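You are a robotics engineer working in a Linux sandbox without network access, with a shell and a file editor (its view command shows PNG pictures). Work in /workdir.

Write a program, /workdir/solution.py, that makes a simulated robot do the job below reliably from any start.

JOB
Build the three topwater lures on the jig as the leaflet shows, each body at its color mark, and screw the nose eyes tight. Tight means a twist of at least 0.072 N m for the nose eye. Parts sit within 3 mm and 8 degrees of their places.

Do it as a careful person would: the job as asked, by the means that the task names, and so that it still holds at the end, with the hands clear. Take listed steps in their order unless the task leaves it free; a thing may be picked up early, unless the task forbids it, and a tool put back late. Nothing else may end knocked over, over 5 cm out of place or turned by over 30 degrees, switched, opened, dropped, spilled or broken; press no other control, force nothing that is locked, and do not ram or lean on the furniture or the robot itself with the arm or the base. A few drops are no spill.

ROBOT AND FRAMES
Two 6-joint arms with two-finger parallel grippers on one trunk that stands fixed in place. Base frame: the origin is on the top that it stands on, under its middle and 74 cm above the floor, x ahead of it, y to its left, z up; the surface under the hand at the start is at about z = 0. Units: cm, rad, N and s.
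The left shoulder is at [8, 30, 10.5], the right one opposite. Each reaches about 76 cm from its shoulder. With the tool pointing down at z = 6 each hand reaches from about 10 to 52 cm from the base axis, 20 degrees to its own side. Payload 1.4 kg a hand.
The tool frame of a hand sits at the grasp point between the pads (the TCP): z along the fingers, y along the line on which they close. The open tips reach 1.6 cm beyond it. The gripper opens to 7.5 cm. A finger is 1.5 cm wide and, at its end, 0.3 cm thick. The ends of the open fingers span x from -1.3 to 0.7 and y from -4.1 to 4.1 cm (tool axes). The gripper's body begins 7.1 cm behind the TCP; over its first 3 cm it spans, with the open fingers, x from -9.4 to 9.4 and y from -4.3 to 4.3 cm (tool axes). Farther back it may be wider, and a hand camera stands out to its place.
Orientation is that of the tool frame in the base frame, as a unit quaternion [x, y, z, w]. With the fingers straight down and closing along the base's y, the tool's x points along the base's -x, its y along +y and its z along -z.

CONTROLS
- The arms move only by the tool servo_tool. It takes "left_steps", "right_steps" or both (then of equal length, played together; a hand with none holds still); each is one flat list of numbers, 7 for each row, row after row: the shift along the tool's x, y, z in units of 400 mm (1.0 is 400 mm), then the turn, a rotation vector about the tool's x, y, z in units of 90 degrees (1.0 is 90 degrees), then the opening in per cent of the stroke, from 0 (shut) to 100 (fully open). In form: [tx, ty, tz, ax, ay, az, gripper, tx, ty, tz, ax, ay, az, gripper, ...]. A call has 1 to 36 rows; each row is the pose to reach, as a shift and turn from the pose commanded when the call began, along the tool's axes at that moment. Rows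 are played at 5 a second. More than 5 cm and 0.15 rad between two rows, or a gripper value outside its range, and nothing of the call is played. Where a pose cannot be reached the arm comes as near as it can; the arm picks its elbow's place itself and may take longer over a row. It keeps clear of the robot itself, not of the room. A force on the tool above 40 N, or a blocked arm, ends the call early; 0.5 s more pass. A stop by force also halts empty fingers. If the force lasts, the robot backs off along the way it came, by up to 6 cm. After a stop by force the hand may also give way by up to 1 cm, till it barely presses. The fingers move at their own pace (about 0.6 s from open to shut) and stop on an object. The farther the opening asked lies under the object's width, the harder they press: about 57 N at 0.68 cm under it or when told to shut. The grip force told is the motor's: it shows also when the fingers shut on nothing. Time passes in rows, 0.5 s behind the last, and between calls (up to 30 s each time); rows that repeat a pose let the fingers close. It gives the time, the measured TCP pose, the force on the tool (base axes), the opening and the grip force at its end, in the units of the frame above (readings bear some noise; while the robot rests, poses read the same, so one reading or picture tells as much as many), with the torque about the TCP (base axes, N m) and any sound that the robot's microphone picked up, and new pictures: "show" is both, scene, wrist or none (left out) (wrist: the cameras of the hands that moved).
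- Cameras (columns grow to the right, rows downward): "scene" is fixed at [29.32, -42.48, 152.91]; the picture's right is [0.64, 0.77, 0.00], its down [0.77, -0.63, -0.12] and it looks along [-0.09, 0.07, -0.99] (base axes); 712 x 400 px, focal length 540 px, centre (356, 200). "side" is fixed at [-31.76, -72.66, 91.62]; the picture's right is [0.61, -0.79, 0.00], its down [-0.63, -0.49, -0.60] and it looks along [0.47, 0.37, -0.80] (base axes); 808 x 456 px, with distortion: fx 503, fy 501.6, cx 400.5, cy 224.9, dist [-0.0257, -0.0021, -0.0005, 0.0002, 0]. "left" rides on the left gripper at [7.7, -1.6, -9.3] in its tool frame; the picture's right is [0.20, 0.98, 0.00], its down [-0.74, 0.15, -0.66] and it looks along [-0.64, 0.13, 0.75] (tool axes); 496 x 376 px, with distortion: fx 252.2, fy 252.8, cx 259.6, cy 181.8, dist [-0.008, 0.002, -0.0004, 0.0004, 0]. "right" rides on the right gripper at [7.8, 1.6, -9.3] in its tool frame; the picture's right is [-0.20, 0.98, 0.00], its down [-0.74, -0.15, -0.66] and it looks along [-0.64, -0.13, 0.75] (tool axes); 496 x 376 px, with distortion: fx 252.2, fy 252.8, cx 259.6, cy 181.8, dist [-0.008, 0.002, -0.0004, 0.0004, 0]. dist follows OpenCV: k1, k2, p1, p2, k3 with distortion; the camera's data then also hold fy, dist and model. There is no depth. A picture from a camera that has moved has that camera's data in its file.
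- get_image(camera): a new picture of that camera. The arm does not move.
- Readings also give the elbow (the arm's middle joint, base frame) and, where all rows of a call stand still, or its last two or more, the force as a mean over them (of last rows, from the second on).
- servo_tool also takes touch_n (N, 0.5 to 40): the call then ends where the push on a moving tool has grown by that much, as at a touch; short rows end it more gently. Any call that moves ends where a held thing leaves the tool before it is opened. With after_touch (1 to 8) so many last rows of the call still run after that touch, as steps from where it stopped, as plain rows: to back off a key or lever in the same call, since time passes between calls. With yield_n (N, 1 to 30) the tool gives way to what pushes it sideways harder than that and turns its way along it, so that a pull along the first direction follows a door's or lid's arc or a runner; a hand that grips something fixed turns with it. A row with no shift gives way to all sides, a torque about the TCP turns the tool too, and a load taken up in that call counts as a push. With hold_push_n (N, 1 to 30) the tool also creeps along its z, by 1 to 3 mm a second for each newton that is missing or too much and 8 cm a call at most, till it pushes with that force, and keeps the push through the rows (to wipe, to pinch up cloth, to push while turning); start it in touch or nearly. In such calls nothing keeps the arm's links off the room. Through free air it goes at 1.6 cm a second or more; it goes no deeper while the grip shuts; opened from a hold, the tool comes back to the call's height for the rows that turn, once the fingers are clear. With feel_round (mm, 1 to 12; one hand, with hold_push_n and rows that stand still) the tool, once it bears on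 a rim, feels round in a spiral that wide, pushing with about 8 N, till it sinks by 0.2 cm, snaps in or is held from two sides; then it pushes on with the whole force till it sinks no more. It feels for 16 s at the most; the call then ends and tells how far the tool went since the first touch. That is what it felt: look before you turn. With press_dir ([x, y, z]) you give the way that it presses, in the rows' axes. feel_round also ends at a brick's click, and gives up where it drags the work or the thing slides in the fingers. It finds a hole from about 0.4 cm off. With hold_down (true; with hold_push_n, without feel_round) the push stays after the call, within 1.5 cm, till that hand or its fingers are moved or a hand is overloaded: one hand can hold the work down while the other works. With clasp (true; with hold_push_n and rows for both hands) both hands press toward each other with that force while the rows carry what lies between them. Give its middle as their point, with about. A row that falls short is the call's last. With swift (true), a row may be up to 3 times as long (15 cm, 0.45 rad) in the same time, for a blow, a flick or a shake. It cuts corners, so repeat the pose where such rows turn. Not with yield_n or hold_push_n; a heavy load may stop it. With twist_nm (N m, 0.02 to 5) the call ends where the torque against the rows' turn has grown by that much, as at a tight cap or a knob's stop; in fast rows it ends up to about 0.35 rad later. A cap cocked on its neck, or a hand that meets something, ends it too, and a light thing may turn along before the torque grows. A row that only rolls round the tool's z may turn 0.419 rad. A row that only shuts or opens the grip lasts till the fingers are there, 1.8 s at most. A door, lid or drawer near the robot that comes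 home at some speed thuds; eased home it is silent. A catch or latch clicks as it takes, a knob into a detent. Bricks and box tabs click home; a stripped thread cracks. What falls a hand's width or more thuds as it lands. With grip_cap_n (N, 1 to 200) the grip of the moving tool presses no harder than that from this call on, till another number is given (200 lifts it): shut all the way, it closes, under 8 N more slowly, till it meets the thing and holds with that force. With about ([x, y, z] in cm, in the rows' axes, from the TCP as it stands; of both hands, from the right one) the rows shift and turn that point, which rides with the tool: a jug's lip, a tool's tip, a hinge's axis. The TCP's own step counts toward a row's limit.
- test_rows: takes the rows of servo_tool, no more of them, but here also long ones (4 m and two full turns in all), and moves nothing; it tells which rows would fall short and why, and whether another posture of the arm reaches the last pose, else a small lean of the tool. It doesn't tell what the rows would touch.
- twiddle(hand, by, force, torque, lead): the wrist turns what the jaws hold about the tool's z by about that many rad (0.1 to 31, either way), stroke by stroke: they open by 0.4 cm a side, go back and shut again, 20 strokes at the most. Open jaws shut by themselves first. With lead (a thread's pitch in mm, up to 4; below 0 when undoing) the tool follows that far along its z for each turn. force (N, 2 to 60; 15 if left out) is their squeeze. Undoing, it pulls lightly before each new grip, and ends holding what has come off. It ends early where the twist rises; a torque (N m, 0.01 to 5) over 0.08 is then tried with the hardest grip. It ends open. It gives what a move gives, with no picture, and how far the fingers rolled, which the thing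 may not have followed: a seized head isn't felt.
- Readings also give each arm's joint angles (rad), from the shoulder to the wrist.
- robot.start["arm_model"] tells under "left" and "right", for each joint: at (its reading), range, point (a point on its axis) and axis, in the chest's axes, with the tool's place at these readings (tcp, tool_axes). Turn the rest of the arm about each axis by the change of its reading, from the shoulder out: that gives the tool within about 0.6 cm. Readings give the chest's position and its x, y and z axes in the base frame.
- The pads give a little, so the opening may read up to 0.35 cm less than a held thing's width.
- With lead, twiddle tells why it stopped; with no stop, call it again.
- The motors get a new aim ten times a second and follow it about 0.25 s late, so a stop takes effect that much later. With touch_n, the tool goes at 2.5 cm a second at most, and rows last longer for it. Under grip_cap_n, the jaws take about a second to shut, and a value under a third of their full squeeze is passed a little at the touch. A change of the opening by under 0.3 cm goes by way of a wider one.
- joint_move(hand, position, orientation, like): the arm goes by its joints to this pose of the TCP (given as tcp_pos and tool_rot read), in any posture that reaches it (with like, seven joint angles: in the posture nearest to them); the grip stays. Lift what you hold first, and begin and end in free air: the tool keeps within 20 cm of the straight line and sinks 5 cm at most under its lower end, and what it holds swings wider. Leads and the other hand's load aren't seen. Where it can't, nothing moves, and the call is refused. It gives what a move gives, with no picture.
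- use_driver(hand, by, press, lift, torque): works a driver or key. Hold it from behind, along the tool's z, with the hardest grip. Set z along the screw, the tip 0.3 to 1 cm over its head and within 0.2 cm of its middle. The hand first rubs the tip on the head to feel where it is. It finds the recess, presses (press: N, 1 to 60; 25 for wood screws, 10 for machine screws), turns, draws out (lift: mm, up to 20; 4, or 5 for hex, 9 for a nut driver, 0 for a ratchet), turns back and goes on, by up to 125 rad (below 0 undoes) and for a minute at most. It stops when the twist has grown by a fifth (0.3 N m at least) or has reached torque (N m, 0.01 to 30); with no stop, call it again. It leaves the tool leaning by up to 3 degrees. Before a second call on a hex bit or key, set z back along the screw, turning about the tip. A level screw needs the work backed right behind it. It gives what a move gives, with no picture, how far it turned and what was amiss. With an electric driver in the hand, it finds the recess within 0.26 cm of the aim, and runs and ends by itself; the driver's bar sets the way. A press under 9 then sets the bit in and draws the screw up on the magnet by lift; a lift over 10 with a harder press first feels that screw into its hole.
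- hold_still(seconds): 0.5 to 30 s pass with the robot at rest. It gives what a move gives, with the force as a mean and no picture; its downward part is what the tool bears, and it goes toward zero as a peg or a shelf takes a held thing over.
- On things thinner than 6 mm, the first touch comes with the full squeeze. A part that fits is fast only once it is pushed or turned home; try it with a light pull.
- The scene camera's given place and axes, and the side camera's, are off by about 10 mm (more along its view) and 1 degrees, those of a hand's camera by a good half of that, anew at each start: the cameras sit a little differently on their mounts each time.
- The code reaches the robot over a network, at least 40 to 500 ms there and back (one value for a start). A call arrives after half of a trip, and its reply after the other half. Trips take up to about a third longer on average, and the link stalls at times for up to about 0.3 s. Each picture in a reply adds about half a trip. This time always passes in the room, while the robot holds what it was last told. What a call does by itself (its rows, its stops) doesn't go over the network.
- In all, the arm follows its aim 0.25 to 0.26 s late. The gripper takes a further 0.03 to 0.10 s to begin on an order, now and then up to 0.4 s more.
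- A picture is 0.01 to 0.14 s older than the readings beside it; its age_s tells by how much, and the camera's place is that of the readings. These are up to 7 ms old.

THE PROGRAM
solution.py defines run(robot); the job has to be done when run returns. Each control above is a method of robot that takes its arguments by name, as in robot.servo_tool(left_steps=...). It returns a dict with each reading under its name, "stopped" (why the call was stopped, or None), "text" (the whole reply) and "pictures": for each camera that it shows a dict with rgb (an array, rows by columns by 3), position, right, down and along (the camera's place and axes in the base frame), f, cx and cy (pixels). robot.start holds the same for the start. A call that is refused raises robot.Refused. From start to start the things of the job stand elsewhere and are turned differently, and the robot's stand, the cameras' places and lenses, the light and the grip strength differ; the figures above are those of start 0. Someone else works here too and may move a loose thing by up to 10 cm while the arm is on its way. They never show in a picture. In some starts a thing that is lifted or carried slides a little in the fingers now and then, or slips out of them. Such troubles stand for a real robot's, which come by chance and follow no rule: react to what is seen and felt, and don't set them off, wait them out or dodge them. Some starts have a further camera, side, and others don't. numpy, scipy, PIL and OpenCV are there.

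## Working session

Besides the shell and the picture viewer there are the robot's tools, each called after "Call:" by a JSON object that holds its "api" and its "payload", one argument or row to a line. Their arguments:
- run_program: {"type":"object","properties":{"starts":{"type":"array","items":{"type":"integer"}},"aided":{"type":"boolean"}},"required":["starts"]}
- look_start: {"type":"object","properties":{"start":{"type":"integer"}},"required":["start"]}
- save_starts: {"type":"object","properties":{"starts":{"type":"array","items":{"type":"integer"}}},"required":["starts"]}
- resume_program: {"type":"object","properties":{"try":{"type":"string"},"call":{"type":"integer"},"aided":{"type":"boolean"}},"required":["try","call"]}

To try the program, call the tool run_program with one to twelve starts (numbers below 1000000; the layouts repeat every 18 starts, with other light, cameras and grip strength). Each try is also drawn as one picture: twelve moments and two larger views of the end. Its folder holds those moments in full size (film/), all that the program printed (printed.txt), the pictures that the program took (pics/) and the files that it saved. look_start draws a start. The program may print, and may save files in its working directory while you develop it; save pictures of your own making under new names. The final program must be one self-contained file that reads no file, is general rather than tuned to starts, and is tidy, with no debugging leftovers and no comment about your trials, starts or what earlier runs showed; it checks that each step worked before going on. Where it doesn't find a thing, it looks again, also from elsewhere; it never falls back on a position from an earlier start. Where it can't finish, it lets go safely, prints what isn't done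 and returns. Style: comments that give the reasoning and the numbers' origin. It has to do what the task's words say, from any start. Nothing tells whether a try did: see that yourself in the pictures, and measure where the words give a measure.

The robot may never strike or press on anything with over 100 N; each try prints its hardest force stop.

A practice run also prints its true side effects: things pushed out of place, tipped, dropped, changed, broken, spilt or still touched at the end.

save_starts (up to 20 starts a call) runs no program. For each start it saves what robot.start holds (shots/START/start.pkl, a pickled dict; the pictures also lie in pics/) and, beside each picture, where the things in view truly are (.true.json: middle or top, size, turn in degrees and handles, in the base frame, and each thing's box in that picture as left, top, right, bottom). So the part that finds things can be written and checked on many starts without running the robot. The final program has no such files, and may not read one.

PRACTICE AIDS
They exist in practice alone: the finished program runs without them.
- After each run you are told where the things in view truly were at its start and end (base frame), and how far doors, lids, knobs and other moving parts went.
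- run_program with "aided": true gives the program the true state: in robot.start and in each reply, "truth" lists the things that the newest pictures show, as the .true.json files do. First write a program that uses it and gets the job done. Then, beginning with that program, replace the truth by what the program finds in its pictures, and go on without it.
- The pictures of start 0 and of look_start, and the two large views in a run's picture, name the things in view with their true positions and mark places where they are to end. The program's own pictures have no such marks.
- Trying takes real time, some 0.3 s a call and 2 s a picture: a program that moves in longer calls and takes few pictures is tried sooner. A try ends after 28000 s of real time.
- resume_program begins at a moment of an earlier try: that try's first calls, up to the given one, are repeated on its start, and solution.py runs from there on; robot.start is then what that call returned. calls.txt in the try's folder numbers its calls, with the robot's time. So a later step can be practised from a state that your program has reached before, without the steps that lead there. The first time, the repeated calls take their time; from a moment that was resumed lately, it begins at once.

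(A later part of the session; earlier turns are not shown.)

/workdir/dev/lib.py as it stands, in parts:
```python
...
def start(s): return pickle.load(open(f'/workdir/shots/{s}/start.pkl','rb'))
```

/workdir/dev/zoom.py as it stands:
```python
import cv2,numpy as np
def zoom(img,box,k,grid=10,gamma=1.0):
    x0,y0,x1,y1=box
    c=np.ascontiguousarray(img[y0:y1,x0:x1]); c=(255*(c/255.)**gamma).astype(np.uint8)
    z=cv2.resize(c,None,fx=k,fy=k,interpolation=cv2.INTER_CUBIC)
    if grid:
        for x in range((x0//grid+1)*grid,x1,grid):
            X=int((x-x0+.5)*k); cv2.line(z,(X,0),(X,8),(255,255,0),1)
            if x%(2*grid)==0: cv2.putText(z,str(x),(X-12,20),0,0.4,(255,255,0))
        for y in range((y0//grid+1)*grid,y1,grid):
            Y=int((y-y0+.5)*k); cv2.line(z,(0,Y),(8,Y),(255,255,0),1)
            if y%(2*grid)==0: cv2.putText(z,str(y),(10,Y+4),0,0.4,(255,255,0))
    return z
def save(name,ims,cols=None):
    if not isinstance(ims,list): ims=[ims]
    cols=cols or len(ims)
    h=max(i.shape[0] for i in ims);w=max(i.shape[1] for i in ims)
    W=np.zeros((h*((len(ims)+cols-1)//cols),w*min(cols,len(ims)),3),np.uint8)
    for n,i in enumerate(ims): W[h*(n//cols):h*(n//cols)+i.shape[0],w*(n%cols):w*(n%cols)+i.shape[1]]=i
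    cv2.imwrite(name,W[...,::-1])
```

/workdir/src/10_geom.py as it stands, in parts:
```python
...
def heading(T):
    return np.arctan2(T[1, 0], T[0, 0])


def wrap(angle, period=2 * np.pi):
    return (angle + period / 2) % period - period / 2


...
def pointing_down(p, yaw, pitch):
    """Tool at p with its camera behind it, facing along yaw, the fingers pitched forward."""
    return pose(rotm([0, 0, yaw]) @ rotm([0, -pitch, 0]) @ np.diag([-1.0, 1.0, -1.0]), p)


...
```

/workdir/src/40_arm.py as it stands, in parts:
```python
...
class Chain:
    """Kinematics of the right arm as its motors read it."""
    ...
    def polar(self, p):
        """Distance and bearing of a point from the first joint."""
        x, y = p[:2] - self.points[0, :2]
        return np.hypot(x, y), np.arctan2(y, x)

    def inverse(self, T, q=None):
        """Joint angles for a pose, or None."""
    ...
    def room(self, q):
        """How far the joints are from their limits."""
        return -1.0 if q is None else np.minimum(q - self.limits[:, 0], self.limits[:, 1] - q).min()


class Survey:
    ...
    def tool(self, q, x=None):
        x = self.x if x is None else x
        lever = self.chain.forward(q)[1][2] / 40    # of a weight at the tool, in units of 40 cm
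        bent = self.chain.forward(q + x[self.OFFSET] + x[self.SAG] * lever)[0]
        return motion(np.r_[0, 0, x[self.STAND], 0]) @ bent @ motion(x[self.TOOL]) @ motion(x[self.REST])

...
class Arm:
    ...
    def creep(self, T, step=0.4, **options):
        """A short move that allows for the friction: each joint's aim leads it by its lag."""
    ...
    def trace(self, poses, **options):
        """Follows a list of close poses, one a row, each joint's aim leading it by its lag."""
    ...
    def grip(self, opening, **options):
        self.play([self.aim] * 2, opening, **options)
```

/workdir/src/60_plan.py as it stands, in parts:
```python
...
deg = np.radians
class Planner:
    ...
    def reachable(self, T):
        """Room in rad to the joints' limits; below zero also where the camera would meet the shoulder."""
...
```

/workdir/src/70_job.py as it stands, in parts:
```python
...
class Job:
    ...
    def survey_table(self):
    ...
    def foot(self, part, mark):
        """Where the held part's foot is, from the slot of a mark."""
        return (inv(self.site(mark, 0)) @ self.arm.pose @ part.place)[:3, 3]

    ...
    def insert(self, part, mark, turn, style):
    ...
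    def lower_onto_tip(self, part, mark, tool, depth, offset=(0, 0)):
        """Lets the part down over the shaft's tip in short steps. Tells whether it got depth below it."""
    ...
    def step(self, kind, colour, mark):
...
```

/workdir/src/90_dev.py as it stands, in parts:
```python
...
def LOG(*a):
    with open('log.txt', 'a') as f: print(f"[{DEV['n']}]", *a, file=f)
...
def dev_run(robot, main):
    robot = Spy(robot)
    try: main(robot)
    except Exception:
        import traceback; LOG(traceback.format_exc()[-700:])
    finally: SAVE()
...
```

```bash
cd /workdir; cat src/70_job.py src/90_dev.py; cat dev/build.sh dev/lib.py dev/view.py dev/t8.py
```

```text
# ---------------------------------------------------------------- the job

JIG_TOP = BLOCKS["jig"][2]
TIP = JIG_TOP + SHAFT_LENGTH

# The leaflet's steps 2 to 8: kind of part, its colour if it matters, and the mark that it goes to.
MARKS = ("green", "orange", "white")
STEPS = ([("shaft", None, m) for m in MARKS] + [("propeller", None, m) for m in MARKS] +
         [("bead", None, m) for m in MARKS] + [("body", m, m) for m in MARKS] + [("propeller", None, "orange")] +
         [("head", c, m) for c, m in zip(("yellow", "black", "red"), MARKS)] + [("eye", None, m) for m in MARKS])


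class Style:
    """How a kind of part is held.

    height: of the TCP over the part's foot; the fingertips reach 1.55 cm lower. lift: how far it is drawn
    straight up off its pin. travel: the heights over the goal that the hand must be able to take.
    sides: the hand's yaws to the part, in degrees, where not all will do.
    """

    def __init__(self, part):
        self.pitches, self.sides, self.lift, self.travel = (10, 15, 20, 25, 30, 35), None, 3.5, (1.5, -2.5)
        self.height, self.opening, self.force = dict(
            shaft=(6.2, 2.4, 25), propeller=(1.05, 2.6, 25), bead=(1.05, 2.8, 25),
            body=(part.height - 1.3, 4.2, 25), head=(1.85, 4.2, 25), eye=(1.75, 2.8, 20))[part.kind]
        if part.kind == "shaft":
            self.lift, self.travel = 8.0, (0, 8.0)
        if part.kind == "propeller":
            self.sides = (0,)
        if part.kind == "eye":
            self.pitches, self.lift, self.travel = (0, 3, 6, 10), 2.0, (0.4, -1)


class Job:
    def __init__(self, robot):
        self.robot = robot
        self.parts = stock()
        self.arm = Arm(robot)
        self.survey, self.chain = self.arm.survey, self.arm.chain
        self.sight, self.plan = Sight(self.arm, self.parts), Planner(self.arm, self.parts)
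        self.stacks = {mark: [] for mark in SLOTS}
        self.bias, self.known = None, []

    # ---- finding the blocks

    def view(self, name):
        """Looks at a whole block with the hand camera."""
        r, bearing = self.chain.polar(self.survey.block(name)[:3, 3])
        T = self.plan.at(np.clip(r - 7, 16, 45), bearing, 15.5 if name == "jig" else 17, bearing)
        self.plan.travel(T, look=True)
        return self.sight.block(name)

    def survey_table(self):
        arm, rough = self.arm, {}
        self.sight.calibrate()
        picture = Picture(self.robot.start["pictures"]["scene"])
        for name in ("tall", "small", "jig"):
            rough[name] = find_from_above(picture, name, self.parts, lambda x, y, yaw: np.all(
                [x == x] + [np.hypot(x - p[0], y - p[1]) > 12 for p in rough.values()], 0))
            self.survey.reset(name, rough[name], [1.7, 1.7, 0.04])
        r, bearing = self.chain.polar(arm.pose[:3, 3])
        arm.jump(self.plan.at(r - 3, bearing, 17, bearing))
        for name in ("jig", "small", "tall"):
            if not self.view(name):
                raise Stuck("not found")
            if name == "jig":
                bias = self.survey.x[Survey.BLOCK[name]] - rough[name]
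                for other in ("small", "tall"):
                    self.survey.reset(other, rough[other] + bias * [1, 1, 0], [1, 1, 0.04])

    def see(self, name):
        if not self.sight.block(name):
            raise Stuck(f"lost sight of the {name}")

    # ---- taking a part

    def take(self, part, grip, style):
        arm, host = self.arm, part.host

        def tool(z):
            return shift(z=z) @ self.plan.world(part) @ grip

        # The open fingers pass down beside a shaft; other parts are looked at from just above.
        hover = 1.0 if part.kind == "shaft" else min(part.height - style.height + 2.3, style.lift)
        self.plan.travel(self.plan.way_up(tool(hover), tool(hover + (8 if part.kind == "shaft" else 4))[2, 3])[0], opening=style.opening, look=True)
        self.see(host)
        arm.go(tool(hover), settle=True, look=True)
        self.see(host)
        arm.creep(tool(0.3), step=0.8)
        arm.creep(tool(0))
        arm.fine(tool(0), tolerance=0.1, tries=3)
        arm.grip(0, grip_cap_n=style.force)
        arm.look()
        self.see(host)
        part.place, part.host = inv(arm.pose) @ self.plan.world(part), "hand"
        HELD(self, part, "gripped")  # DEV
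        arm.creep(shift(z=2.0) @ arm.pose, step=0.6, look=True)
        HELD(self, part, "lifted")  # DEV

    # ---- putting it on

    def site(self, mark, z):
        return self.survey.block("jig") @ shift(*SLOTS[mark], z)

    def foot(self, part, mark):
        """Where the held part's foot is, from the slot of a mark."""
        return (inv(self.site(mark, 0)) @ self.arm.pose @ part.place)[:3, 3]

    def leave(self, part, mark, z, opening, turn=0.0):
        self.arm.grip(opening)
        part.host, part.place = "jig", shift(*SLOTS[mark], z) @ spin(turn)
        self.stacks[mark].append(part)

    def insert(self, part, mark, turn, style):
        arm = self.arm

        def tool(z, twist=0.0):
            return self.site(mark, JIG_TOP + z) @ spin(turn + twist) @ inv(part.place)

        self.plan.travel(tool(5), look=True)
        self.see("jig")
        HELD(self, part, "carried")  # DEV
        for attempt in range(8):
            arm.go(tool(TAIL + 0.7), settle=True, look=True)
            self.see("jig")
            arm.creep(tool(TAIL + 0.25))
            arm.fine(tool(TAIL + 0.2), part.place[:3, 3], 0.05, 4)
            arm.creep(tool(TAIL - 0.4))
            LOG("poke", self.foot(part, mark))  # DEV
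            if self.foot(part, mark)[2] > JIG_TOP + TAIL - 0.25:
                arm.trace([tool(TAIL - 0.5, deg(15) * np.sin(i * np.pi / 8)) for i in range(17)])
                LOG("twist", self.foot(part, mark))  # DEV
            if self.foot(part, mark)[2] < JIG_TOP + TAIL - 0.25:
                break
        else:
            raise Stuck("the shaft does not enter its slot")
        arm.creep(tool(-0.3))
        LOG("home", self.foot(part, mark))  # DEV
        self.leave(part, mark, JIG_TOP, style.opening)

    def lower_onto_tip(self, part, mark, tool, depth, offset=(0, 0)):
        """Lets the part down over the shaft's tip in short steps. Tells whether it got depth below it."""
        arm = self.arm
        for z in np.arange(0.6, -depth - 0.01, -0.3):
            arm.creep(shift(*offset) @ tool(TIP + z))
            if abs(z - 0.3) < 0.01:
                arm.fine(shift(*offset) @ tool(TIP + z), part.place[:3, 3], 0.07, 4)
            LOG("  down", round(z, 1), self.foot(part, mark), arm.reply["right_force"])  # DEV
            if self.foot(part, mark)[2] > TIP + z + 0.4:
                return False
        return True

    def thread(self, part, mark, turn, style):
        arm = self.arm

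        def tool(z, more=0.0):
            return self.site(mark, z) @ spin(turn + more) @ inv(part.place)

        self.plan.travel(tool(TIP + style.travel[0]), settle=part.kind != "eye", look=True)
        self.see("jig")
        HELD(self, part, "carried")  # DEV
        PROBE(self, part, mark, tool)  # DEV
        if part.kind == "eye":
            return self.screw(part, mark, tool, style)
        if not self.lower_onto_tip(part, mark, tool, 0.9):
            raise Stuck("missed")
        arm.look()  # DEV
        HELD(self, part, "threaded")  # DEV
        seat = JIG_TOP + sum(p.shape.height for p in self.stacks[mark])
        # Blades and painted eyes are turned as the leaflet's top view shows them, once the shaft guides the part.
        obstacles = self.plan.obstacles(skip=self.stacks[mark])
        more, low = 0.0, TIP - 2.0
        if part.kind in ("propeller", "head"):
            for option in sorted(wrap(-turn, np.pi) + np.array([-np.pi, 0, np.pi]), key=abs):
                if all(self.plan.margin(tool(low - 1, option * f), style.opening, obstacles) > 0.3 for f in (0.5, 1)):
                    more = option
                    break
        # It is led down till the tip nears the gripper's body, and slides the rest of the way.
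        for z in np.arange(low, max(seat + 0.1, TIP - 6.0 - style.height), -0.4):
            if self.plan.margin(tool(z, more), style.opening, obstacles) < 0.6:
                break
            low = z
        LOG("turn", np.degrees([turn, more]), low, seat)  # DEV
        middle = max(low, TIP - 3.0)
        arm.creep(tool(middle), step=0.7)
        if more:
            arm.trace([tool(middle, a) for a in np.linspace(0, more, int(abs(more) / 0.1) + 2)])
        arm.creep(tool(low, more), step=1.0, look=True)
        HELD(self, part, "low")  # DEV
        self.leave(part, mark, seat, style.opening, turn + more)

    def screw(self, part, mark, tool, style):
        pass

    def step(self, kind, colour, mark):
        free = [p for p in self.parts if p.kind == kind and p.host in ("tall", "small") and colour in (None, p.tint)]
        part = min(free, key=lambda p: self.chain.polar(self.plan.world(p)[:3, 3])[0])
        style = Style(part)
        grip, turn = self.plan.grasp(part, self.site(mark, JIG_TOP if kind == "shaft" else TIP), style)
        self.take(part, grip, style)
        (self.insert if kind == "shaft" else self.thread)(part, mark, turn, style)


import pickle, time
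np.set_printoptions(precision=3, suppress=True, linewidth=170)
DEV = dict(n=0, log=[], robot=None)
def LOG(*a):
    with open('log.txt', 'a') as f: print(f"[{DEV['n']}]", *a, file=f)
def DRAW(picture, T, model, tag):
    DEV['log'].append(('draw', DEV['n'], tag, picture.project(apply(T, model(T)[0][:, 0]))))
class Spy:
    def __init__(s, r, replay=None):
        s.r = r; s.Refused = r.Refused; DEV['robot'] = s; s.tape = []; s.cmd = None; s.fix = False
        if replay is None and r.start['time'] > 0: replay = open('/workdir/dev/resume.txt').read().split()
        if replay:
            L = pickle.load(open(f'/workdir/runs/{replay[0]}/log.pkl', 'rb')); s.start = L[0][2]
            s.tape = [e for e in L[1:] if e[0] not in ('draw', 'held') and e[1] <= int(replay[1])]
        else: s.start = dict(r.start)
        s.truth = s.start.get('truth')
        DEV['log'].append(('start', 0, s.start))
    def __getattr__(s, k):
        def f(**kw):
            sc = np.r_[[40] * 3, [np.pi / 2] * 3]
            if k == 'test_rows':
                if s.tape: return dict(text='every row is in reach', stopped=None)
                return s.r.test_rows(**kw)
            if s.tape:
                e = s.tape.pop(0); assert e[0] == k, (e[0], k, e[1]); kw, out = e[2], e[3]; s.fix = True
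                if k == 'joint_move' and kw['hand'] == 'right': s.cmd = pose(Rotation.from_quat(kw['orientation']).as_matrix(), kw['position'])
                elif k == 'servo_tool' and s.cmd is not None and 'right_steps' in kw and not out['stopped'] and not set(kw) & {'hold_push_n', 'yield_n'}:
                    s.cmd = s.cmd @ motion(np.array(kw['right_steps'][-7:-1]) * sc)
                elif k != 'get_image': s.cmd = None
            else:
                if s.fix and k == 'servo_tool' and s.cmd is not None and 'right_steps' in kw:
                    a = DEV['arm']; E = inv(s.cmd) @ a.chain.forward(a.aim)[0]; LOG('resume fix', six(E))
                    R = np.array(kw['right_steps']).reshape(-1, 7)
                    for r in R: r[:6] = six(E @ motion(r[:6] * sc)) / sc
                    kw['right_steps'] = R.ravel().tolist()
                if k != 'get_image': s.fix = False
                out = getattr(s.r, k)(**kw)
            DEV['n'] += 1; DEV['log'].append((k, DEV['n'], kw, out))
            if out.get('pictures') and 'truth' in out: s.truth = out['truth']
            extra = [l for l in out['text'].split('\n') if not l.startswith(('left_', 'right_', 'chest', 'time', 'right joints allow', 'left joints allow'))]
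            if extra or out.get('stopped'): LOG(k, out.get('stopped'), extra)
            return out
        return f
def SAVE(): pickle.dump(DEV['log'], open('log.pkl', 'wb'))
def TRUTH(name): return [t for t in DEV['robot'].truth if t['name'] == name]
def seed_from_truth(survey):
    j = TRUTH('lure jig')[0]; a = TRUTH('white lure body')[0]; p = TRUTH('propeller')
    by = np.radians(p[0]['yaw']); B = np.mean([t['centre'] for t in p], 0) + rotm([0, 0, by]) @ [-3.6, -3.65, 0]
    for n, c, y in (('jig', j['centre'], j['yaw']), ('tall', a['centre'], a['yaw']), ('small', B, p[0]['yaw'])):
        survey.reset(n, [c[0], c[1], np.radians(y)], [1, 1, 0.04])

def T_(n): LOG(n, [(t['centre'], t['yaw'], t['tilt']) for t in TRUTH(n)])
def dev_run(robot, main):
    robot = Spy(robot)
    try: main(robot)
    except Exception:
        import traceback; LOG(traceback.format_exc()[-700:])
    finally: SAVE()
NAME = dict(shaft='shaft', propeller='propeller', bead='bead', body='body', head='head', eye='nose')
def near(name, p):
    c = [t for t in DEV['robot'].truth or [] if name in t['name']]
    return min(c, key=lambda t: norm(np.array(t['centre']) - p)) if c else None
def HELD(job, part, tag):
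    """predicted centre vs truth, both relative to the jig (or the board at the pick)"""
    mid = 5.3 if part.kind == 'shaft' else part.height / 2
    P = apply(job.arm.pose @ part.place, [0, 0, mid]); j = near('jig', P)
    if j and tag not in ('gripped', 'lifted'): P = apply(shift(*j['centre'][:2]) @ spin(np.radians(j['yaw'])) @ inv(job.survey.block('jig')), P)
    t = near(NAME[part.kind], P)
    LOG('held', tag, part.kind, 'w', job.arm.width, t and ((np.array(t['centre']) - P).round(2), 'yaw', round(wrap(t['yaw'] - np.degrees(heading(job.arm.pose @ part.place)), 180)), 'tilt', t['tilt']))
    DEV['log'].append(('held', DEV['n'], tag, part.kind, part.tint, part.height, part.place.copy(), job.arm.mount, job.arm.width, job.arm.pose, job.survey.block('jig')))
def PROBE(*a): pass
#!/bin/bash
# dev/build.sh exp  -> solution.py = src + dev tail
cd /workdir; cat src/[1-8]*.py src/90_dev.py dev/$1.py > solution.py; python3 -c "import ast;ast.parse(open('solution.py').read())"
import glob,pickle,sys
src=''.join(open(f).read() for f in sorted(glob.glob('/workdir/src/[1-8]*.py')))+open('/workdir/src/90_dev.py').read()
exec(compile(src,'src','exec'))
def LOG(*a): print(*a)
def start(s): return pickle.load(open(f'/workdir/shots/{s}/start.pkl','rb'))
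"""python3 dev/view.py run out cols scale [crop x0,y0,x1,y1|-] calls...  (pictures of those calls, with overlays, turned upright)"""
import sys,pickle,cv2,numpy as np
sys.path.insert(0,'dev')
from zoom import save
run,cols,k,crop=sys.argv[1],int(sys.argv[2]),float(sys.argv[3]),sys.argv[4]
L=pickle.load(open(f'runs/{run}/log.pkl','rb'));ims=[]
pics={e[1]:(e[3] if e[0]!='start' else e[2]).get('pictures',{}) for e in L if e[0] not in('draw','held')}
for a in sys.argv[5:] or [str(n) for n in pics if 'right' in pics[n]]:
    cam={'s':'scene','l':'left','d':'side'}.get(a[0],'right');n=int(a.strip('sldn'));im=pics[n][cam]['rgb']
    x0,y0,x1,y1=(0,0,im.shape[1],im.shape[0]) if crop=='-' else map(int,crop.split(','))
    z=cv2.resize(np.ascontiguousarray(im[y0:y1,x0:x1]),None,fx=k,fy=k,interpolation=cv2.INTER_CUBIC if k>1 else cv2.INTER_AREA)
    if cam=='right' and not a.endswith('n'):
        for e in L:
            if e[0]=='draw' and e[1]==n:
                for p in e[3]:
                    if np.abs(p).max()<2000: cv2.circle(z,tuple(((p-[x0,y0]+.5)*k*16-8).astype(int)),12,(0,255,255),-1,cv2.LINE_AA,4)
    if cam in('right','left'): z=np.ascontiguousarray(z[::-1,::-1])
    cv2.putText(z,a,(3,14),0,.5,(255,255,0));ims.append(z)
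save('pics/a.png',ims,cols)
from lib import *
import lib,json
class R: pass
def setup(s):
    r=R();r.start=start(s);job=Job(r)
    th=json.load(open(f'shots/{s}/pics/000_scene.true.json'))['things'];r.truth=th;DEV['robot']=r;seed_from_truth(job.survey);return job
if __name__=='__main__':
  for s in map(int,sys.argv[1:]):
    job=setup(s);out=[];lib.LOG=lambda *a:out.append(f'{a[1][:2]} {a[3]} {a[4] is not False and a[4].astype(int).tolist()}'.replace(', ',','));t=time.time()
    for kind,colour,mark in STEPS:
        free=[p for p in job.parts if p.kind==kind and p.host in("tall","small") and colour in(None,p.tint)]
        part=min(free,key=lambda p:job.chain.polar(job.plan.world(p)[:3,3])[0])
        try: job.plan.grasp(part,job.site(mark,JIG_TOP if kind=='shaft' else TIP),Style(part))
        except Stuck: pass
        part.host,part.place='jig',shift(*SLOTS[mark],JIG_TOP+sum(p.shape.height for p in job.stacks[mark]));job.stacks[mark].append(part)
    print(s,round(time.time()-t),' | '.join(o for o in out if float(o.split()[1])<0.85 or s==0))
```

View /workdir/start0/pics/000_scene.png

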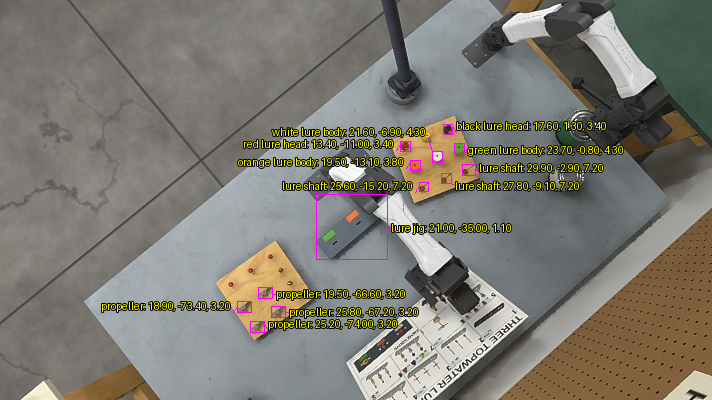

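```bash
cd /workdir; ls runs/014_start0 runs/015_start0 pics | head -80; cat runs/015_start0/printed.txt | tail -20; tail -40 runs/015_start0/log.txt | cut -c1-330; cat dev/exp3.py | tail -50
```

```text
pics:
a.png
b.png
m_scene0.png
m_scene1.png
m_side0.png
m_side1.png

runs/014_start0:
calls.txt
film
film.png
log.pkl
log.txt
pics
printed.txt
solution.py

runs/015_start0:
calls.txt
film
film.png
log.pkl
log.txt
pics
printed.txt
solution.py
[155] head w 4.19 F [0.8, -2.1, 1.4] ('black lure h', [21.6, -35.0, 8.2], -134.0, 1) [ 21.792 -35.234  10.658]
[156] block jig 100/173 px 0.4 surprise 2.1 d [-0.027  0.002  0.006 -0.001  0.    -0.001]
[156] head w 4.19 F [-2.1, -0.6, -2.7] ('black lure h', [21.6, -35.0, 8.2], -134.0, 1) [ 24.346 -34.956   6.94 ]
[159] block small 199/217 px 1.2 surprise 3.2 d [ 0.076  0.077 -0.002  0.004 -0.002  0.   ]
[160] block small 183/207 px 0.7 surprise 0.5 d [ 0.008  0.022  0.    -0.    -0.001  0.   ]
[163] fine 2 [ 0.04  -0.029  0.005] [0.    0.    0.002]
[165] block small 156/191 px 0.7 surprise 2.9 d [-0.002 -0.039 -0.017  0.001 -0.003  0.   ]
[165] eye w 1.19 F [0.7, -2.2, -0.3] None [ 18.037 -59.684   2.7  ]
[166] eye w 1.19 F [0.5, -0.3, -2.2] None [ 18.106 -59.584   4.894]
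[168] block jig 114/196 px 1.1 surprise 2.6 d [ 0.034  0.087 -0.007  0.001  0.002 -0.002]
[168] eye w 1.19 F [0.4, 0.0, 0.7] None [ 21.98  -35.378  15.086]
[174] fine 5 [-0.003 -0.017  0.019] [ 0.002 -0.002 -0.006]
[175] block jig 114/197 px 1.2 surprise 1.9 d [ 0.036  0.066 -0.008  0.002  0.001  0.002]
[175] eye w 1.19 F [-0.5, 0.5, -1.9] None [ 21.771 -35.303  14.471]
[175] 0.03118019219320911
[176] 14.2 [-0.029  0.608 14.15 ] [3.0, -2.1, 3.4]
[177] 13.9 [ 0.001  0.557 13.899] [2.5, -1.0, 1.5]
[178] 13.6 [-0.041  0.534 13.809] [4.3, -2.3, 4.5]
[179] 13.3 [ 0.028  0.514 13.788] [2.3, 0.0, 11.4]
[180] eye w 1.19 F [3.0, 0.7, 10.2] None [ 21.652 -35.294  13.774]
[181] twiddle the grip shut on nothing ['fingers rolled: 0.262', 'strokes: 1', 'stopped: the grip shut on nothing']
[181] [-0.625  0.46  10.27 ] 1.689930796155533 0.86 [0.8, 0.4, 2.4] [-0.02, 0.05, 0.0]
[182] get_image None ['taken']
[182] eye w 0.86 F [0.8, 0.4, 2.4] None [ 21.629 -34.656  10.27 ]
[183] twiddle None ['fingers rolled: 0.96', 'strokes: 3']
[183] [-0.482  0.782  8.92 ] 0.8099943824886151 7.5 [1.2, -2.0, 2.5] [0.04, 0.02, 0.06]
[184] get_image None ['taken']
[184] eye w 7.5 F [1.2, -2.0, 2.5] None [ 21.951 -34.801   8.92 ]
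[185] twiddle None ['fingers rolled: 0.035', 'strokes: 2']
[185] [-0.031  0.491  7.449] 0.5753591334034102 7.5 [1.3, -0.8, 0.7] [0.01, 0.02, 0.0]
[186] get_image None ['taken']
[186] eye w 7.5 F [1.3, -0.8, 0.7] None [ 21.658 -35.25    7.449]
[187] twiddle the grip shut on nothing ['fingers rolled: 0.0', 'strokes: 0', 'stopped: the grip shut on nothing']
[187] [0.655 0.002 7.247] 0.520131117668365 0.0 [0.9, -0.8, 1.7] [0.04, 0.03, 0.05]
[188] get_image None ['taken']
[188] eye w 0.0 F [0.9, -0.8, 1.7] None [ 21.167 -35.934   7.247]
[189] twiddle the jaws are shut, and hold nothing ['fingers rolled: 0.0', 'strokes: 0', 'stopped: the jaws are shut, and hold nothing']
[189] [0.655 0.002 7.237] 0.5201311492324545 0.0 [-0.4, 0.2, 1.3] [0.03, 0.01, -0.03]
[190] get_image None ['taken']
[190] eye w 0.0 F [-0.4, 0.2, 1.3] None [ 21.167 -35.934   7.237]
        plan.travel(at(up), opening=opening, look=True); sight.block(part.host)
        arm.go(at(part.height - h + 2.3), settle=True, look=True); sight.block(part.host)
        arm.creep(at(0), step=1.0); arm.fine(at(0), tolerance=.06, tries=3)
        arm.grip(0, grip_cap_n=force); arm.look(); sight.block(part.host)
        part.place = inv(arm.pose) @ plan.world(part); part.host = 'hand'
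        T = lambda: LOG(part.kind, 'w', arm.width, 'F', arm.reply['right_force'], near(NAME[part.kind], arm.pose[:3, 3]), (arm.pose @ part.place)[:3, 3])
        T(); arm.creep(shift(z=lift) @ arm.pose, step=.7, look=True); T()
        arm.go(shift(z=up - lift) @ arm.pose)
        return T
    site = lambda c, z: sv.block('jig') @ shift(*SLOTS[c], z)
    c = 'orange'
    part = parts[2]
    T = pick(part, 6.2, deg(90 + 30), deg(10), 3, 25, 2, 9)
    S = lambda z, a=0: site(c, 2.2 + z) @ spin(a) @ inv(part.place)
    depth = lambda: (inv(sv.block('jig')) @ arm.pose @ part.place)[:3, 3]
    plan.travel(S(9)); arm.go(S(2.2), settle=True, look=True); sight.block('jig'); T()
    for k in range(6):
        arm.creep(S(1.6)); arm.fine(S(1.6), part.place[:3, 3]); arm.creep(S(1.0)); LOG(depth())
        if depth()[2] < 3.32: break
        arm.trace([S(.9, deg(14) * np.sin(i * np.pi / 8)) for i in range(17)]); LOG(depth())
        if depth()[2] < 3.32: break
        arm.creep(S(2.0), look=True); T()
    arm.creep(S(-.3)); arm.grip(3, look=True); T(); part.host = 'jig'; part.place = shift(*SLOTS[c], 2.2)
    arm.go(shift(z=9) @ arm.pose, look=True); sight.block('jig'); T()
    z = 3.62
    for part, h, yaw, pitch, opening, force in ((parts[9], 1.0, 90, 12, 5.8, 10), (parts[14], 1.0, 25, 12, 2.8, 20), (parts[5], 2.6, 110, 15, 4.2, 25), (parts[10], 1.0, 0, 12, 2.6, 20), (parts[6], 1.8, 120, 12, 4.2, 25)):
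        T = pick(part, h, deg(yaw), deg(pitch), opening, force, 2.5, 6)
        turn = 0 if part is parts[9] else deg(80 - yaw)
        S = lambda z: site(c, z) @ spin(turn) @ inv(part.place)
        plan.travel(shift(-2.5, 0, 0) @ S(15.3), look=True); sight.block('jig'); T()
        arm.go(S(15.0), settle=True, look=True); sight.block('jig'); T()
        arm.fine(S(14.5), part.place[:3, 3]); arm.look(); T()
        for zz in (14.2, 13.8, 13.3): arm.creep(S(zz)); LOG(zz, depth(), arm.reply['right_force'])
        arm.look(); T()
        if depth()[2] > 13.9: return
        arm.creep(S(max(z, 14.2 - 6.2 - h)), step=1.0, look=True); T(); LOG(depth())
        arm.grip(opening, look=True); T(); part.host = 'jig'; part.place = shift(*SLOTS[c], z); z += part.height
        arm.go(shift(z=17 - arm.pose[2, 3]) @ arm.pose, look=True); sight.block('jig'); T()
    arm.go(pointing_down(arm.pose[:3, 3] + [2, 0, 2], az, deg(20))); arm.jump(arm.pose)
    part = parts[16]
    T = pick(part, 1.7, deg(30), 0, 2.8, 20, 2.5, 6)
    turn = heading(pointing_down([0, 0, 0], az, 0)) - heading(site(c, 0) @ inv(part.place))
    S = lambda z: site(c, z) @ spin(turn) @ inv(part.place)
    plan.travel(shift(0, 0, 0) @ S(14.8), look=True); sight.block('jig'); T()
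    arm.fine(S(14.45), part.place[:3, 3]); arm.look(); sight.block('jig'); T(); LOG(arm.chain.room(arm.q))
    for zz in (14.2, 13.9, 13.6, 13.3): arm.creep(S(zz)); LOG(zz, depth(), arm.reply['right_force'])
    arm.look(); T()
    for k in range(5):
        arm.note(robot.twiddle(hand='right', by=6.3, force=15, torque=0.1, lead=1.0)); LOG(depth(), heading(arm.pose), arm.width, arm.reply['right_force'], arm.reply['right_moment'])
        robot.get_image(camera='right'); T()
```

```bash
cd /workdir; python3 dev/view.py 015_start0 3 2 130,60,400,300 159n 160n 165n 168n 175n 180n; cat > /tmp/a.py <<'E'
import sys; sys.path.insert(0,'dev')
from lib import *
c=Chain(start(0)); print(c.limits, c.points, c.axes, c.tool)
for r in (15,17,20,23,27):
  for z in (15.5,16):
    print(r,z,[round(c.room(c.inverse(pointing_down([6+r,-30,z],np.radians(y),0))),3) for y in range(-120,121,30)])
E
python3 /tmp/a.py
```

```text
[[-2.583  3.019]
 [-1.536  2.059]
 [ 0.035  3.054]
 [-1.536  1.536]
 [ 0.035  3.107]
 [-2.059  2.059]] [[  6.   -29.99   6.41]
 [  8.   -29.97  10.5 ]
 [ 19.57 -29.89  34.23]
 [ 44.73 -29.72  36.03]
 [ 48.5  -29.69  28.54]
 [ 44.46 -29.69  25.11]] [[ 0.     0.     1.   ]
 [-0.007  1.     0.   ]
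 [-0.007  1.     0.   ]
 [-0.007  1.     0.   ]
 [-1.    -0.007  0.024]
 [-0.024  0.01  -1.   ]] [[ -1.      0.013  -0.024  39.75 ]
 [  0.013   1.      0.01  -29.5  ]
 [  0.024   0.01   -1.     12.12 ]
 [  0.      0.      0.      1.   ]]
15 15.5 [np.float64(-0.039), np.float64(0.003), np.float64(0.034), np.float64(0.052), np.float64(0.057), np.float64(0.052), np.float64(0.034), np.float64(0.003), np.float64(-0.039)]
15 16 [np.float64(-0.057), np.float64(-0.015), np.float64(0.015), np.float64(0.032), np.float64(0.038), np.float64(0.032), np.float64(0.015), np.float64(-0.015), np.float64(-0.057)]
17 15.5 [np.float64(-0.003), np.float64(0.033), np.float64(0.059), np.float64(0.073), np.float64(0.077), np.float64(0.073), np.float64(0.059), np.float64(0.033), np.float64(-0.003)]
17 16 [np.float64(-0.021), np.float64(0.015), np.float64(0.04), np.float64(0.053), np.float64(0.057), np.float64(0.053), np.float64(0.04), np.float64(0.015), np.float64(-0.021)]
20 15.5 [np.float64(0.042), np.float64(0.068), np.float64(0.085), np.float64(0.093), np.float64(0.096), np.float64(0.093), np.float64(0.085), np.float64(0.068), np.float64(0.042)]
20 16 [np.float64(0.023), np.float64(0.049), np.float64(0.066), np.float64(0.074), np.float64(0.076), np.float64(0.074), np.float64(0.066), np.float64(0.049), np.float64(0.023)]
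23 15.5 [np.float64(0.075), np.float64(0.091), np.float64(0.099), np.float64(0.101), np.float64(0.101), np.float64(0.101), np.float64(0.099), np.float64(0.091), np.float64(0.075)]
23 16 [np.float64(0.055), np.float64(0.071), np.float64(0.079), np.float64(0.081), np.float64(0.081), np.float64(0.081), np.float64(0.079), np.float64(0.071), np.float64(0.055)]
27 15.5 [np.float64(0.098), np.float64(0.101), np.float64(0.097), np.float64(0.09), np.float64(0.087), np.float64(0.09), np.float64(0.097), np.float64(0.101), np.float64(0.098)]
27 16 [np.float64(0.078), np.float64(0.081), np.float64(0.077), np.float64(0.069), np.float64(0.066), np.float64(0.07), np.float64(0.077), np.float64(0.081), np.float64(0.078)]
```

View /workdir/pics/a.png

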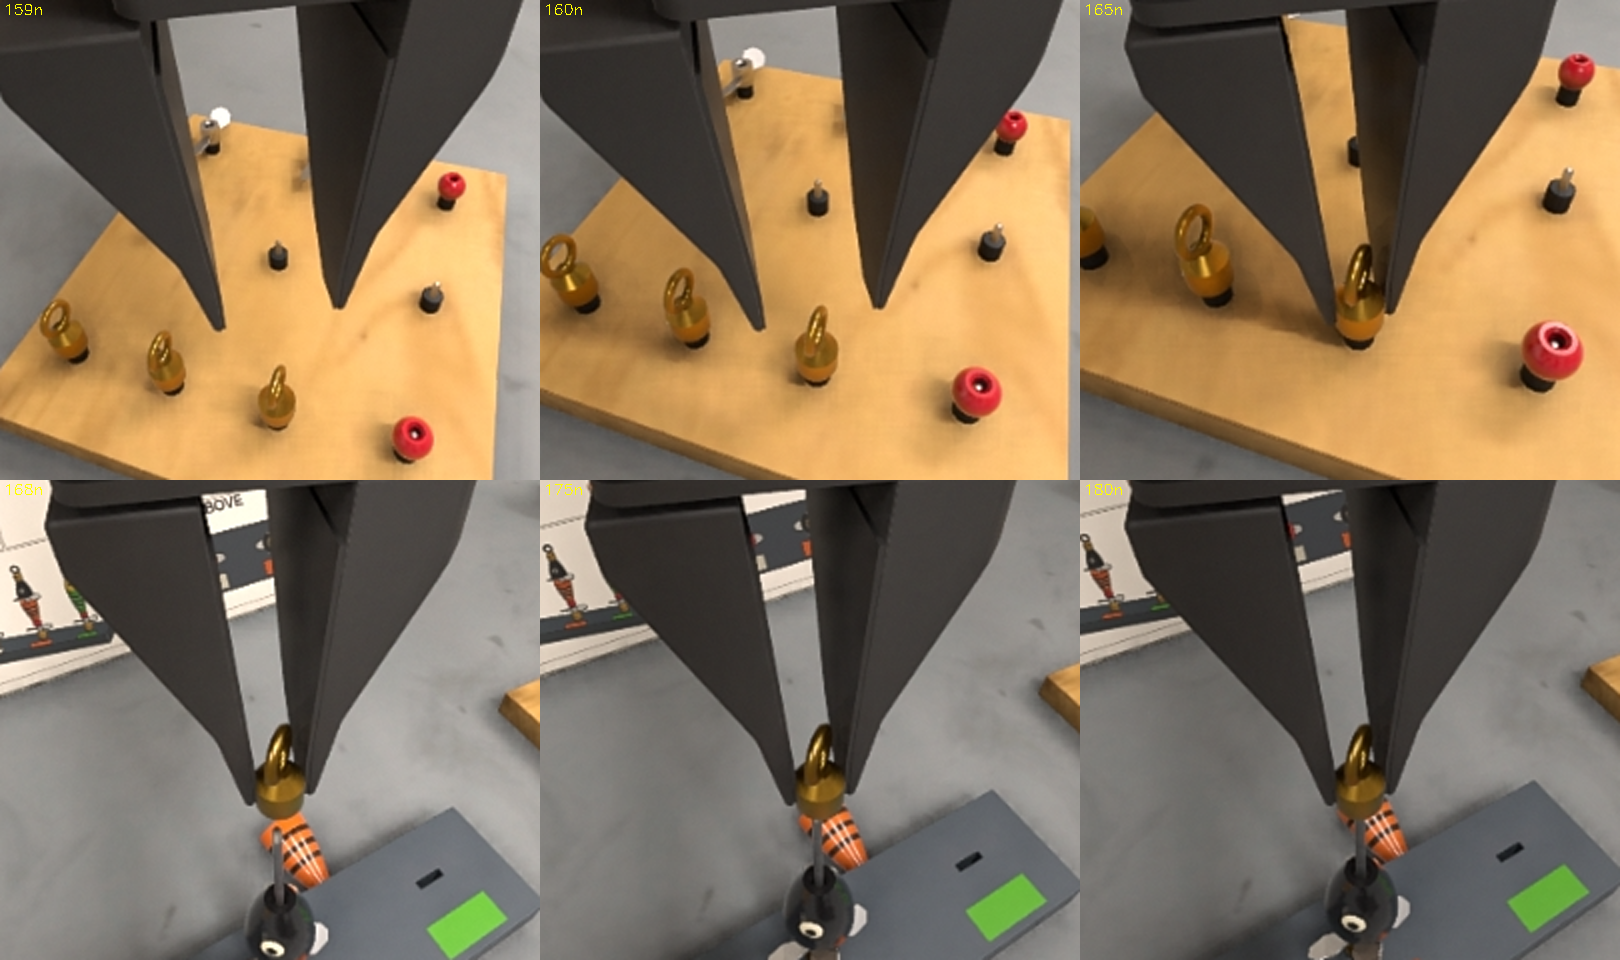

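```bash
cd /workdir; cat > dev/exp4.py <<'E'

def screw(self, part, mark, tool, style):
    arm = self.arm
    LOG('lower', self.lower_onto_tip(part, mark, tool, 1.2))
    z = self.foot(part, mark)[2]
    mid = wrap(self.chain.polar(tool(z)[:3, 3])[1] - heading(tool(z)) - np.pi)
    half = max(a for a in deg(np.arange(30, 91, 5)) if min(self.plan.reachable(tool(z, mid + s * a)) for s in (-1, 1)) > 0.015)
    LOG('mid', np.degrees([mid, half]))
    def turn(a, b, z, **k):
        arm.trace([tool(z, x) for x in np.linspace(a, b, int(abs(b - a) / 0.12) + 2)], **k)
    def tell(tag):
        r = arm.reply; LOG(tag, 't', r['time'], self.foot(part, mark), 'w', arm.width, r['right_grip_force'], r['right_force'], r['right_moment'], 'lag', ((arm.aim - arm.q) * 1000).round())
    turn(0, mid - half, z - 0.3, look=True); tell('first')
    for n, force in enumerate([8] * 9 + [12, 16, 24, 32, 45, 57]):
        arm.creep(tool(z, mid - half)); arm.grip(2.4); tell(' open')
        turn(mid - half, mid + half, z)
        arm.grip(0, grip_cap_n=force, look=True); tell(f'grip {force}')
        cuts = np.linspace(mid + half, mid - half, 4)
        for a, b in zip(cuts, cuts[1:]):
            turn(a, b, z - (0.3 if n < 1 else 0.05), look=b == cuts[-1]); tell('  turn')
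    arm.grip(2.4, look=True)
Job.screw = screw
def main(robot):
    job = Job(robot); job.survey_table(); LOG('time', job.arm.reply['time'])
    job.step('shaft', None, 'orange'); LOG('time', job.arm.reply['time'])
    job.step('eye', None, 'orange')
def run(robot): dev_run(robot, main)
E
dev/build.sh exp4
```

```text
(no output)
```

Call:
{"api": "run_program", "payload": {
  "starts": [0,3,13],
  "aided": true
}}

```text
start 0: the program ran to its end; ended at 276 s after 114 calls; force stops 0; side effects: tl nose0 is still touched; picture: runs/016_start0/film.png
truly, at the start (base frame, cm): lure jig middle [21.0, -35.0, 1.1], turned -90.0 degrees; lure shaft middle [29.9, -2.9, 7.2], turned -109.0 degrees; propeller middle [19.5, -66.6, 3.2], turned -95.0 degrees; red bead middle [13.1, -59.4, 3.3], turned -95.0 degrees; white lure body middle [21.6, -6.9, 4.3], turned -109.0 degrees; red lure head middle [13.4, -11.0, 3.4], turned -109.0 degrees; lure shaft middle [27.8, -9.1, 7.2], turned -109.0 degrees; propeller middle [18.9, -73.4, 3.2], turned -95.0 degrees; red bead middle [12.5, -65.8, 3.3], turned -95.0 degrees; orange lure body middle [19.5, -13.1, 3.8], turned -109.0 degrees; propeller middle [25.8, -67.2, 3.2], turned -95.0 degrees; black lure head middle [17.6, 1.3, 3.4], turned -109.0 degrees; lure shaft middle [25.6, -15.2, 7.2], turned -109.0 degrees; propeller middle [25.2, -74.0, 3.2], turned -95.0 degrees; red bead middle [12.0, -72.3, 3.3], turned -95.0 degrees; green lure body middle [23.7, -0.8, 4.3], turned -109.0 degrees
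truly, at the end (base frame, cm): lure jig middle [21.0, -35.0, 1.1], turned -90.0 degrees; lure shaft middle [29.9, -2.9, 7.2], turned -109.0 degrees; propeller middle [19.5, -66.6, 3.2], turned -95.0 degrees; red bead middle [13.1, -59.4, 3.3], turned -95.0 degrees; white lure body middle [21.6, -6.9, 4.3], turned -109.0 degrees; red lure head middle [13.4, -11.0, 3.4], turned -109.0 degrees; lure shaft middle [27.8, -9.1, 7.2], turned -109.0 degrees; propeller middle [18.9, -73.4, 3.2], turned -95.0 degrees; red bead middle [12.5, -65.8, 3.3], turned -95.0 degrees; orange lure body middle [19.5, -13.1, 3.8], turned -109.0 degrees; propeller middle [25.8, -67.2, 3.2], turned -95.0 degrees; black lure head middle [17.6, 1.3, 3.4], turned -109.0 degrees; lure shaft middle [21.4, -34.6, 7.5], turned -92.0 degrees; propeller middle [25.2, -74.0, 3.2], turned -95.0 degrees; red bead middle [12.0, -72.3, 3.3], turned -95.0 degrees; green lure body middle [23.7, -0.8, 4.3], turned -109.0 degrees

start 3: the program ran to its end; ended at 407 s after 145 calls; force stops 0; side effects: none; picture: runs/016_start3/film.png
truly, at the start (base frame, cm): lure jig middle [21.0, -35.0, 1.1], turned -90.0 degrees; lure shaft middle [26.8, -1.6, 7.2], turned -78.0 degrees; propeller middle [29.1, -64.8, 3.2], turned -99.0 degrees; red bead middle [23.2, -57.1, 3.3], turned -99.0 degrees; white lure body middle [21.8, -9.3, 4.3], turned -78.0 degrees; red lure head middle [16.8, -17.0, 3.4], turned -78.0 degrees; lure shaft middle [28.2, -7.9, 7.2], turned -78.0 degrees; propeller middle [28.1, -71.5, 3.2], turned -99.0 degrees; red bead middle [22.2, -63.5, 3.3], turned -99.0 degrees; orange lure body middle [23.1, -15.6, 3.8], turned -78.0 degrees; propeller middle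 [35.4, -65.7, 3.2], turned -99.0 degrees; black lure head middle [14.1, -4.2, 3.4], turned -78.0 degrees; lure shaft middle [29.5, -14.3, 7.2], turned -78.0 degrees; propeller middle [34.3, -72.4, 3.2], turned -99.0 degrees; red bead middle [21.3, -69.9, 3.3], turned -99.0 degrees; green lure body middle [20.5, -2.9, 4.3], turned -78.0 degrees
truly, at the end (base frame, cm): lure jig middle [21.0, -35.0, 1.1], turned -90.0 degrees; lure shaft middle [26.8, -1.6, 7.2], turned -78.0 degrees; propeller middle [29.1, -64.8, 3.2], turned -99.0 degrees; red bead middle [23.2, -57.1, 3.3], turned -99.0 degrees; white lure body middle [21.8, -9.3, 4.3], turned -78.0 degrees; red lure head middle [16.8, -17.0, 3.4], turned -78.0 degrees; lure shaft middle [28.2, -7.9, 7.2], turned -78.0 degrees; propeller middle [28.1, -71.5, 3.2], turned -99.0 degrees; red bead middle [22.2, -63.5, 3.3], turned -99.0 degrees; orange lure body middle [23.1, -15.6, 3.8], turned -78.0 degrees; propeller middle [35.4, -65.7, 3.2], turned -99.0 degrees; black lure head middle [14.1, -4.2, 3.4], turned -78.0 degrees; lure shaft middle [21.6, -35.0, 7.5], turned -94.0 degrees; propeller middle [34.3, -72.4, 3.2], turned -99.0 degrees; red bead middle [21.3, -69.9, 3.3], turned -99.0 degrees; green lure body middle [20.5, -2.9, 4.3], turned -78.0 degrees

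start 13: the program ran to its end; ended at 139 s after 74 calls; force stops 0; side effects: tl shaft2 is still touched; picture: runs/016_start13/film.png
truly, at the start (base frame, cm): lure jig middle [26.0, -35.0, 1.1], turned -90.0 degrees; lure shaft middle [26.4, -1.1, 7.2], turned -79.0 degrees; propeller middle [22.4, -64.0, 3.2], turned -84.0 degrees; red bead middle [14.7, -58.0, 3.3], turned -84.0 degrees; white lure body middle [21.3, -8.8, 4.3], turned -79.0 degrees; red lure head middle [16.3, -16.4, 3.4], turned -79.0 degrees; lure shaft middle [27.7, -7.5, 7.2], turned -79.0 degrees; propeller middle [23.0, -70.7, 3.2], turned -84.0 degrees; red bead middle [15.4, -64.5, 3.3], turned -84.0 degrees; orange lure body middle [22.6, -15.1, 3.8], turned -79.0 degrees; propeller middle [28.6, -63.4, 3.2], turned -84.0 degrees; black lure head middle [13.7, -3.7, 3.4], turned -79.0 degrees; lure shaft middle [29.0, -13.8, 7.2], turned -79.0 degrees; propeller middle [29.3, -70.1, 3.2], turned -84.0 degrees; red bead middle [16.0, -70.9, 3.3], turned -84.0 degrees; green lure body middle [20.0, -2.4, 4.3], turned -79.0 degrees
truly, at the end (base frame, cm): lure jig middle [26.0, -35.0, 1.1], turned -90.0 degrees; lure shaft middle [26.4, -1.1, 7.2], turned -79.0 degrees; propeller middle [22.4, -64.0, 3.2], turned -84.0 degrees; red bead middle [14.7, -58.0, 3.3], turned -84.0 degrees; white lure body middle [21.3, -8.8, 4.3], turned -79.0 degrees; red lure head middle [16.3, -16.4, 3.4], turned -79.0 degrees; lure shaft middle [27.7, -7.5, 7.2], turned -79.0 degrees; propeller middle [23.0, -70.7, 3.2], turned -84.0 degrees; red bead middle [15.4, -64.5, 3.3], turned -84.0 degrees; orange lure body middle [22.6, -15.1, 3.8], turned -79.0 degrees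; propeller middle [28.6, -63.4, 3.2], turned -84.0 degrees; black lure head middle [13.7, -3.7, 3.4], turned -79.0 degrees; lure shaft middle [26.6, -35.0, 8.8], turned -113.0 degrees; propeller middle [29.3, -70.1, 3.2], turned -84.0 degrees; red bead middle [16.0, -70.9, 3.3], turned -84.0 degrees; green lure body middle [20.0, -2.4, 4.3], turned -79.0 degrees
```

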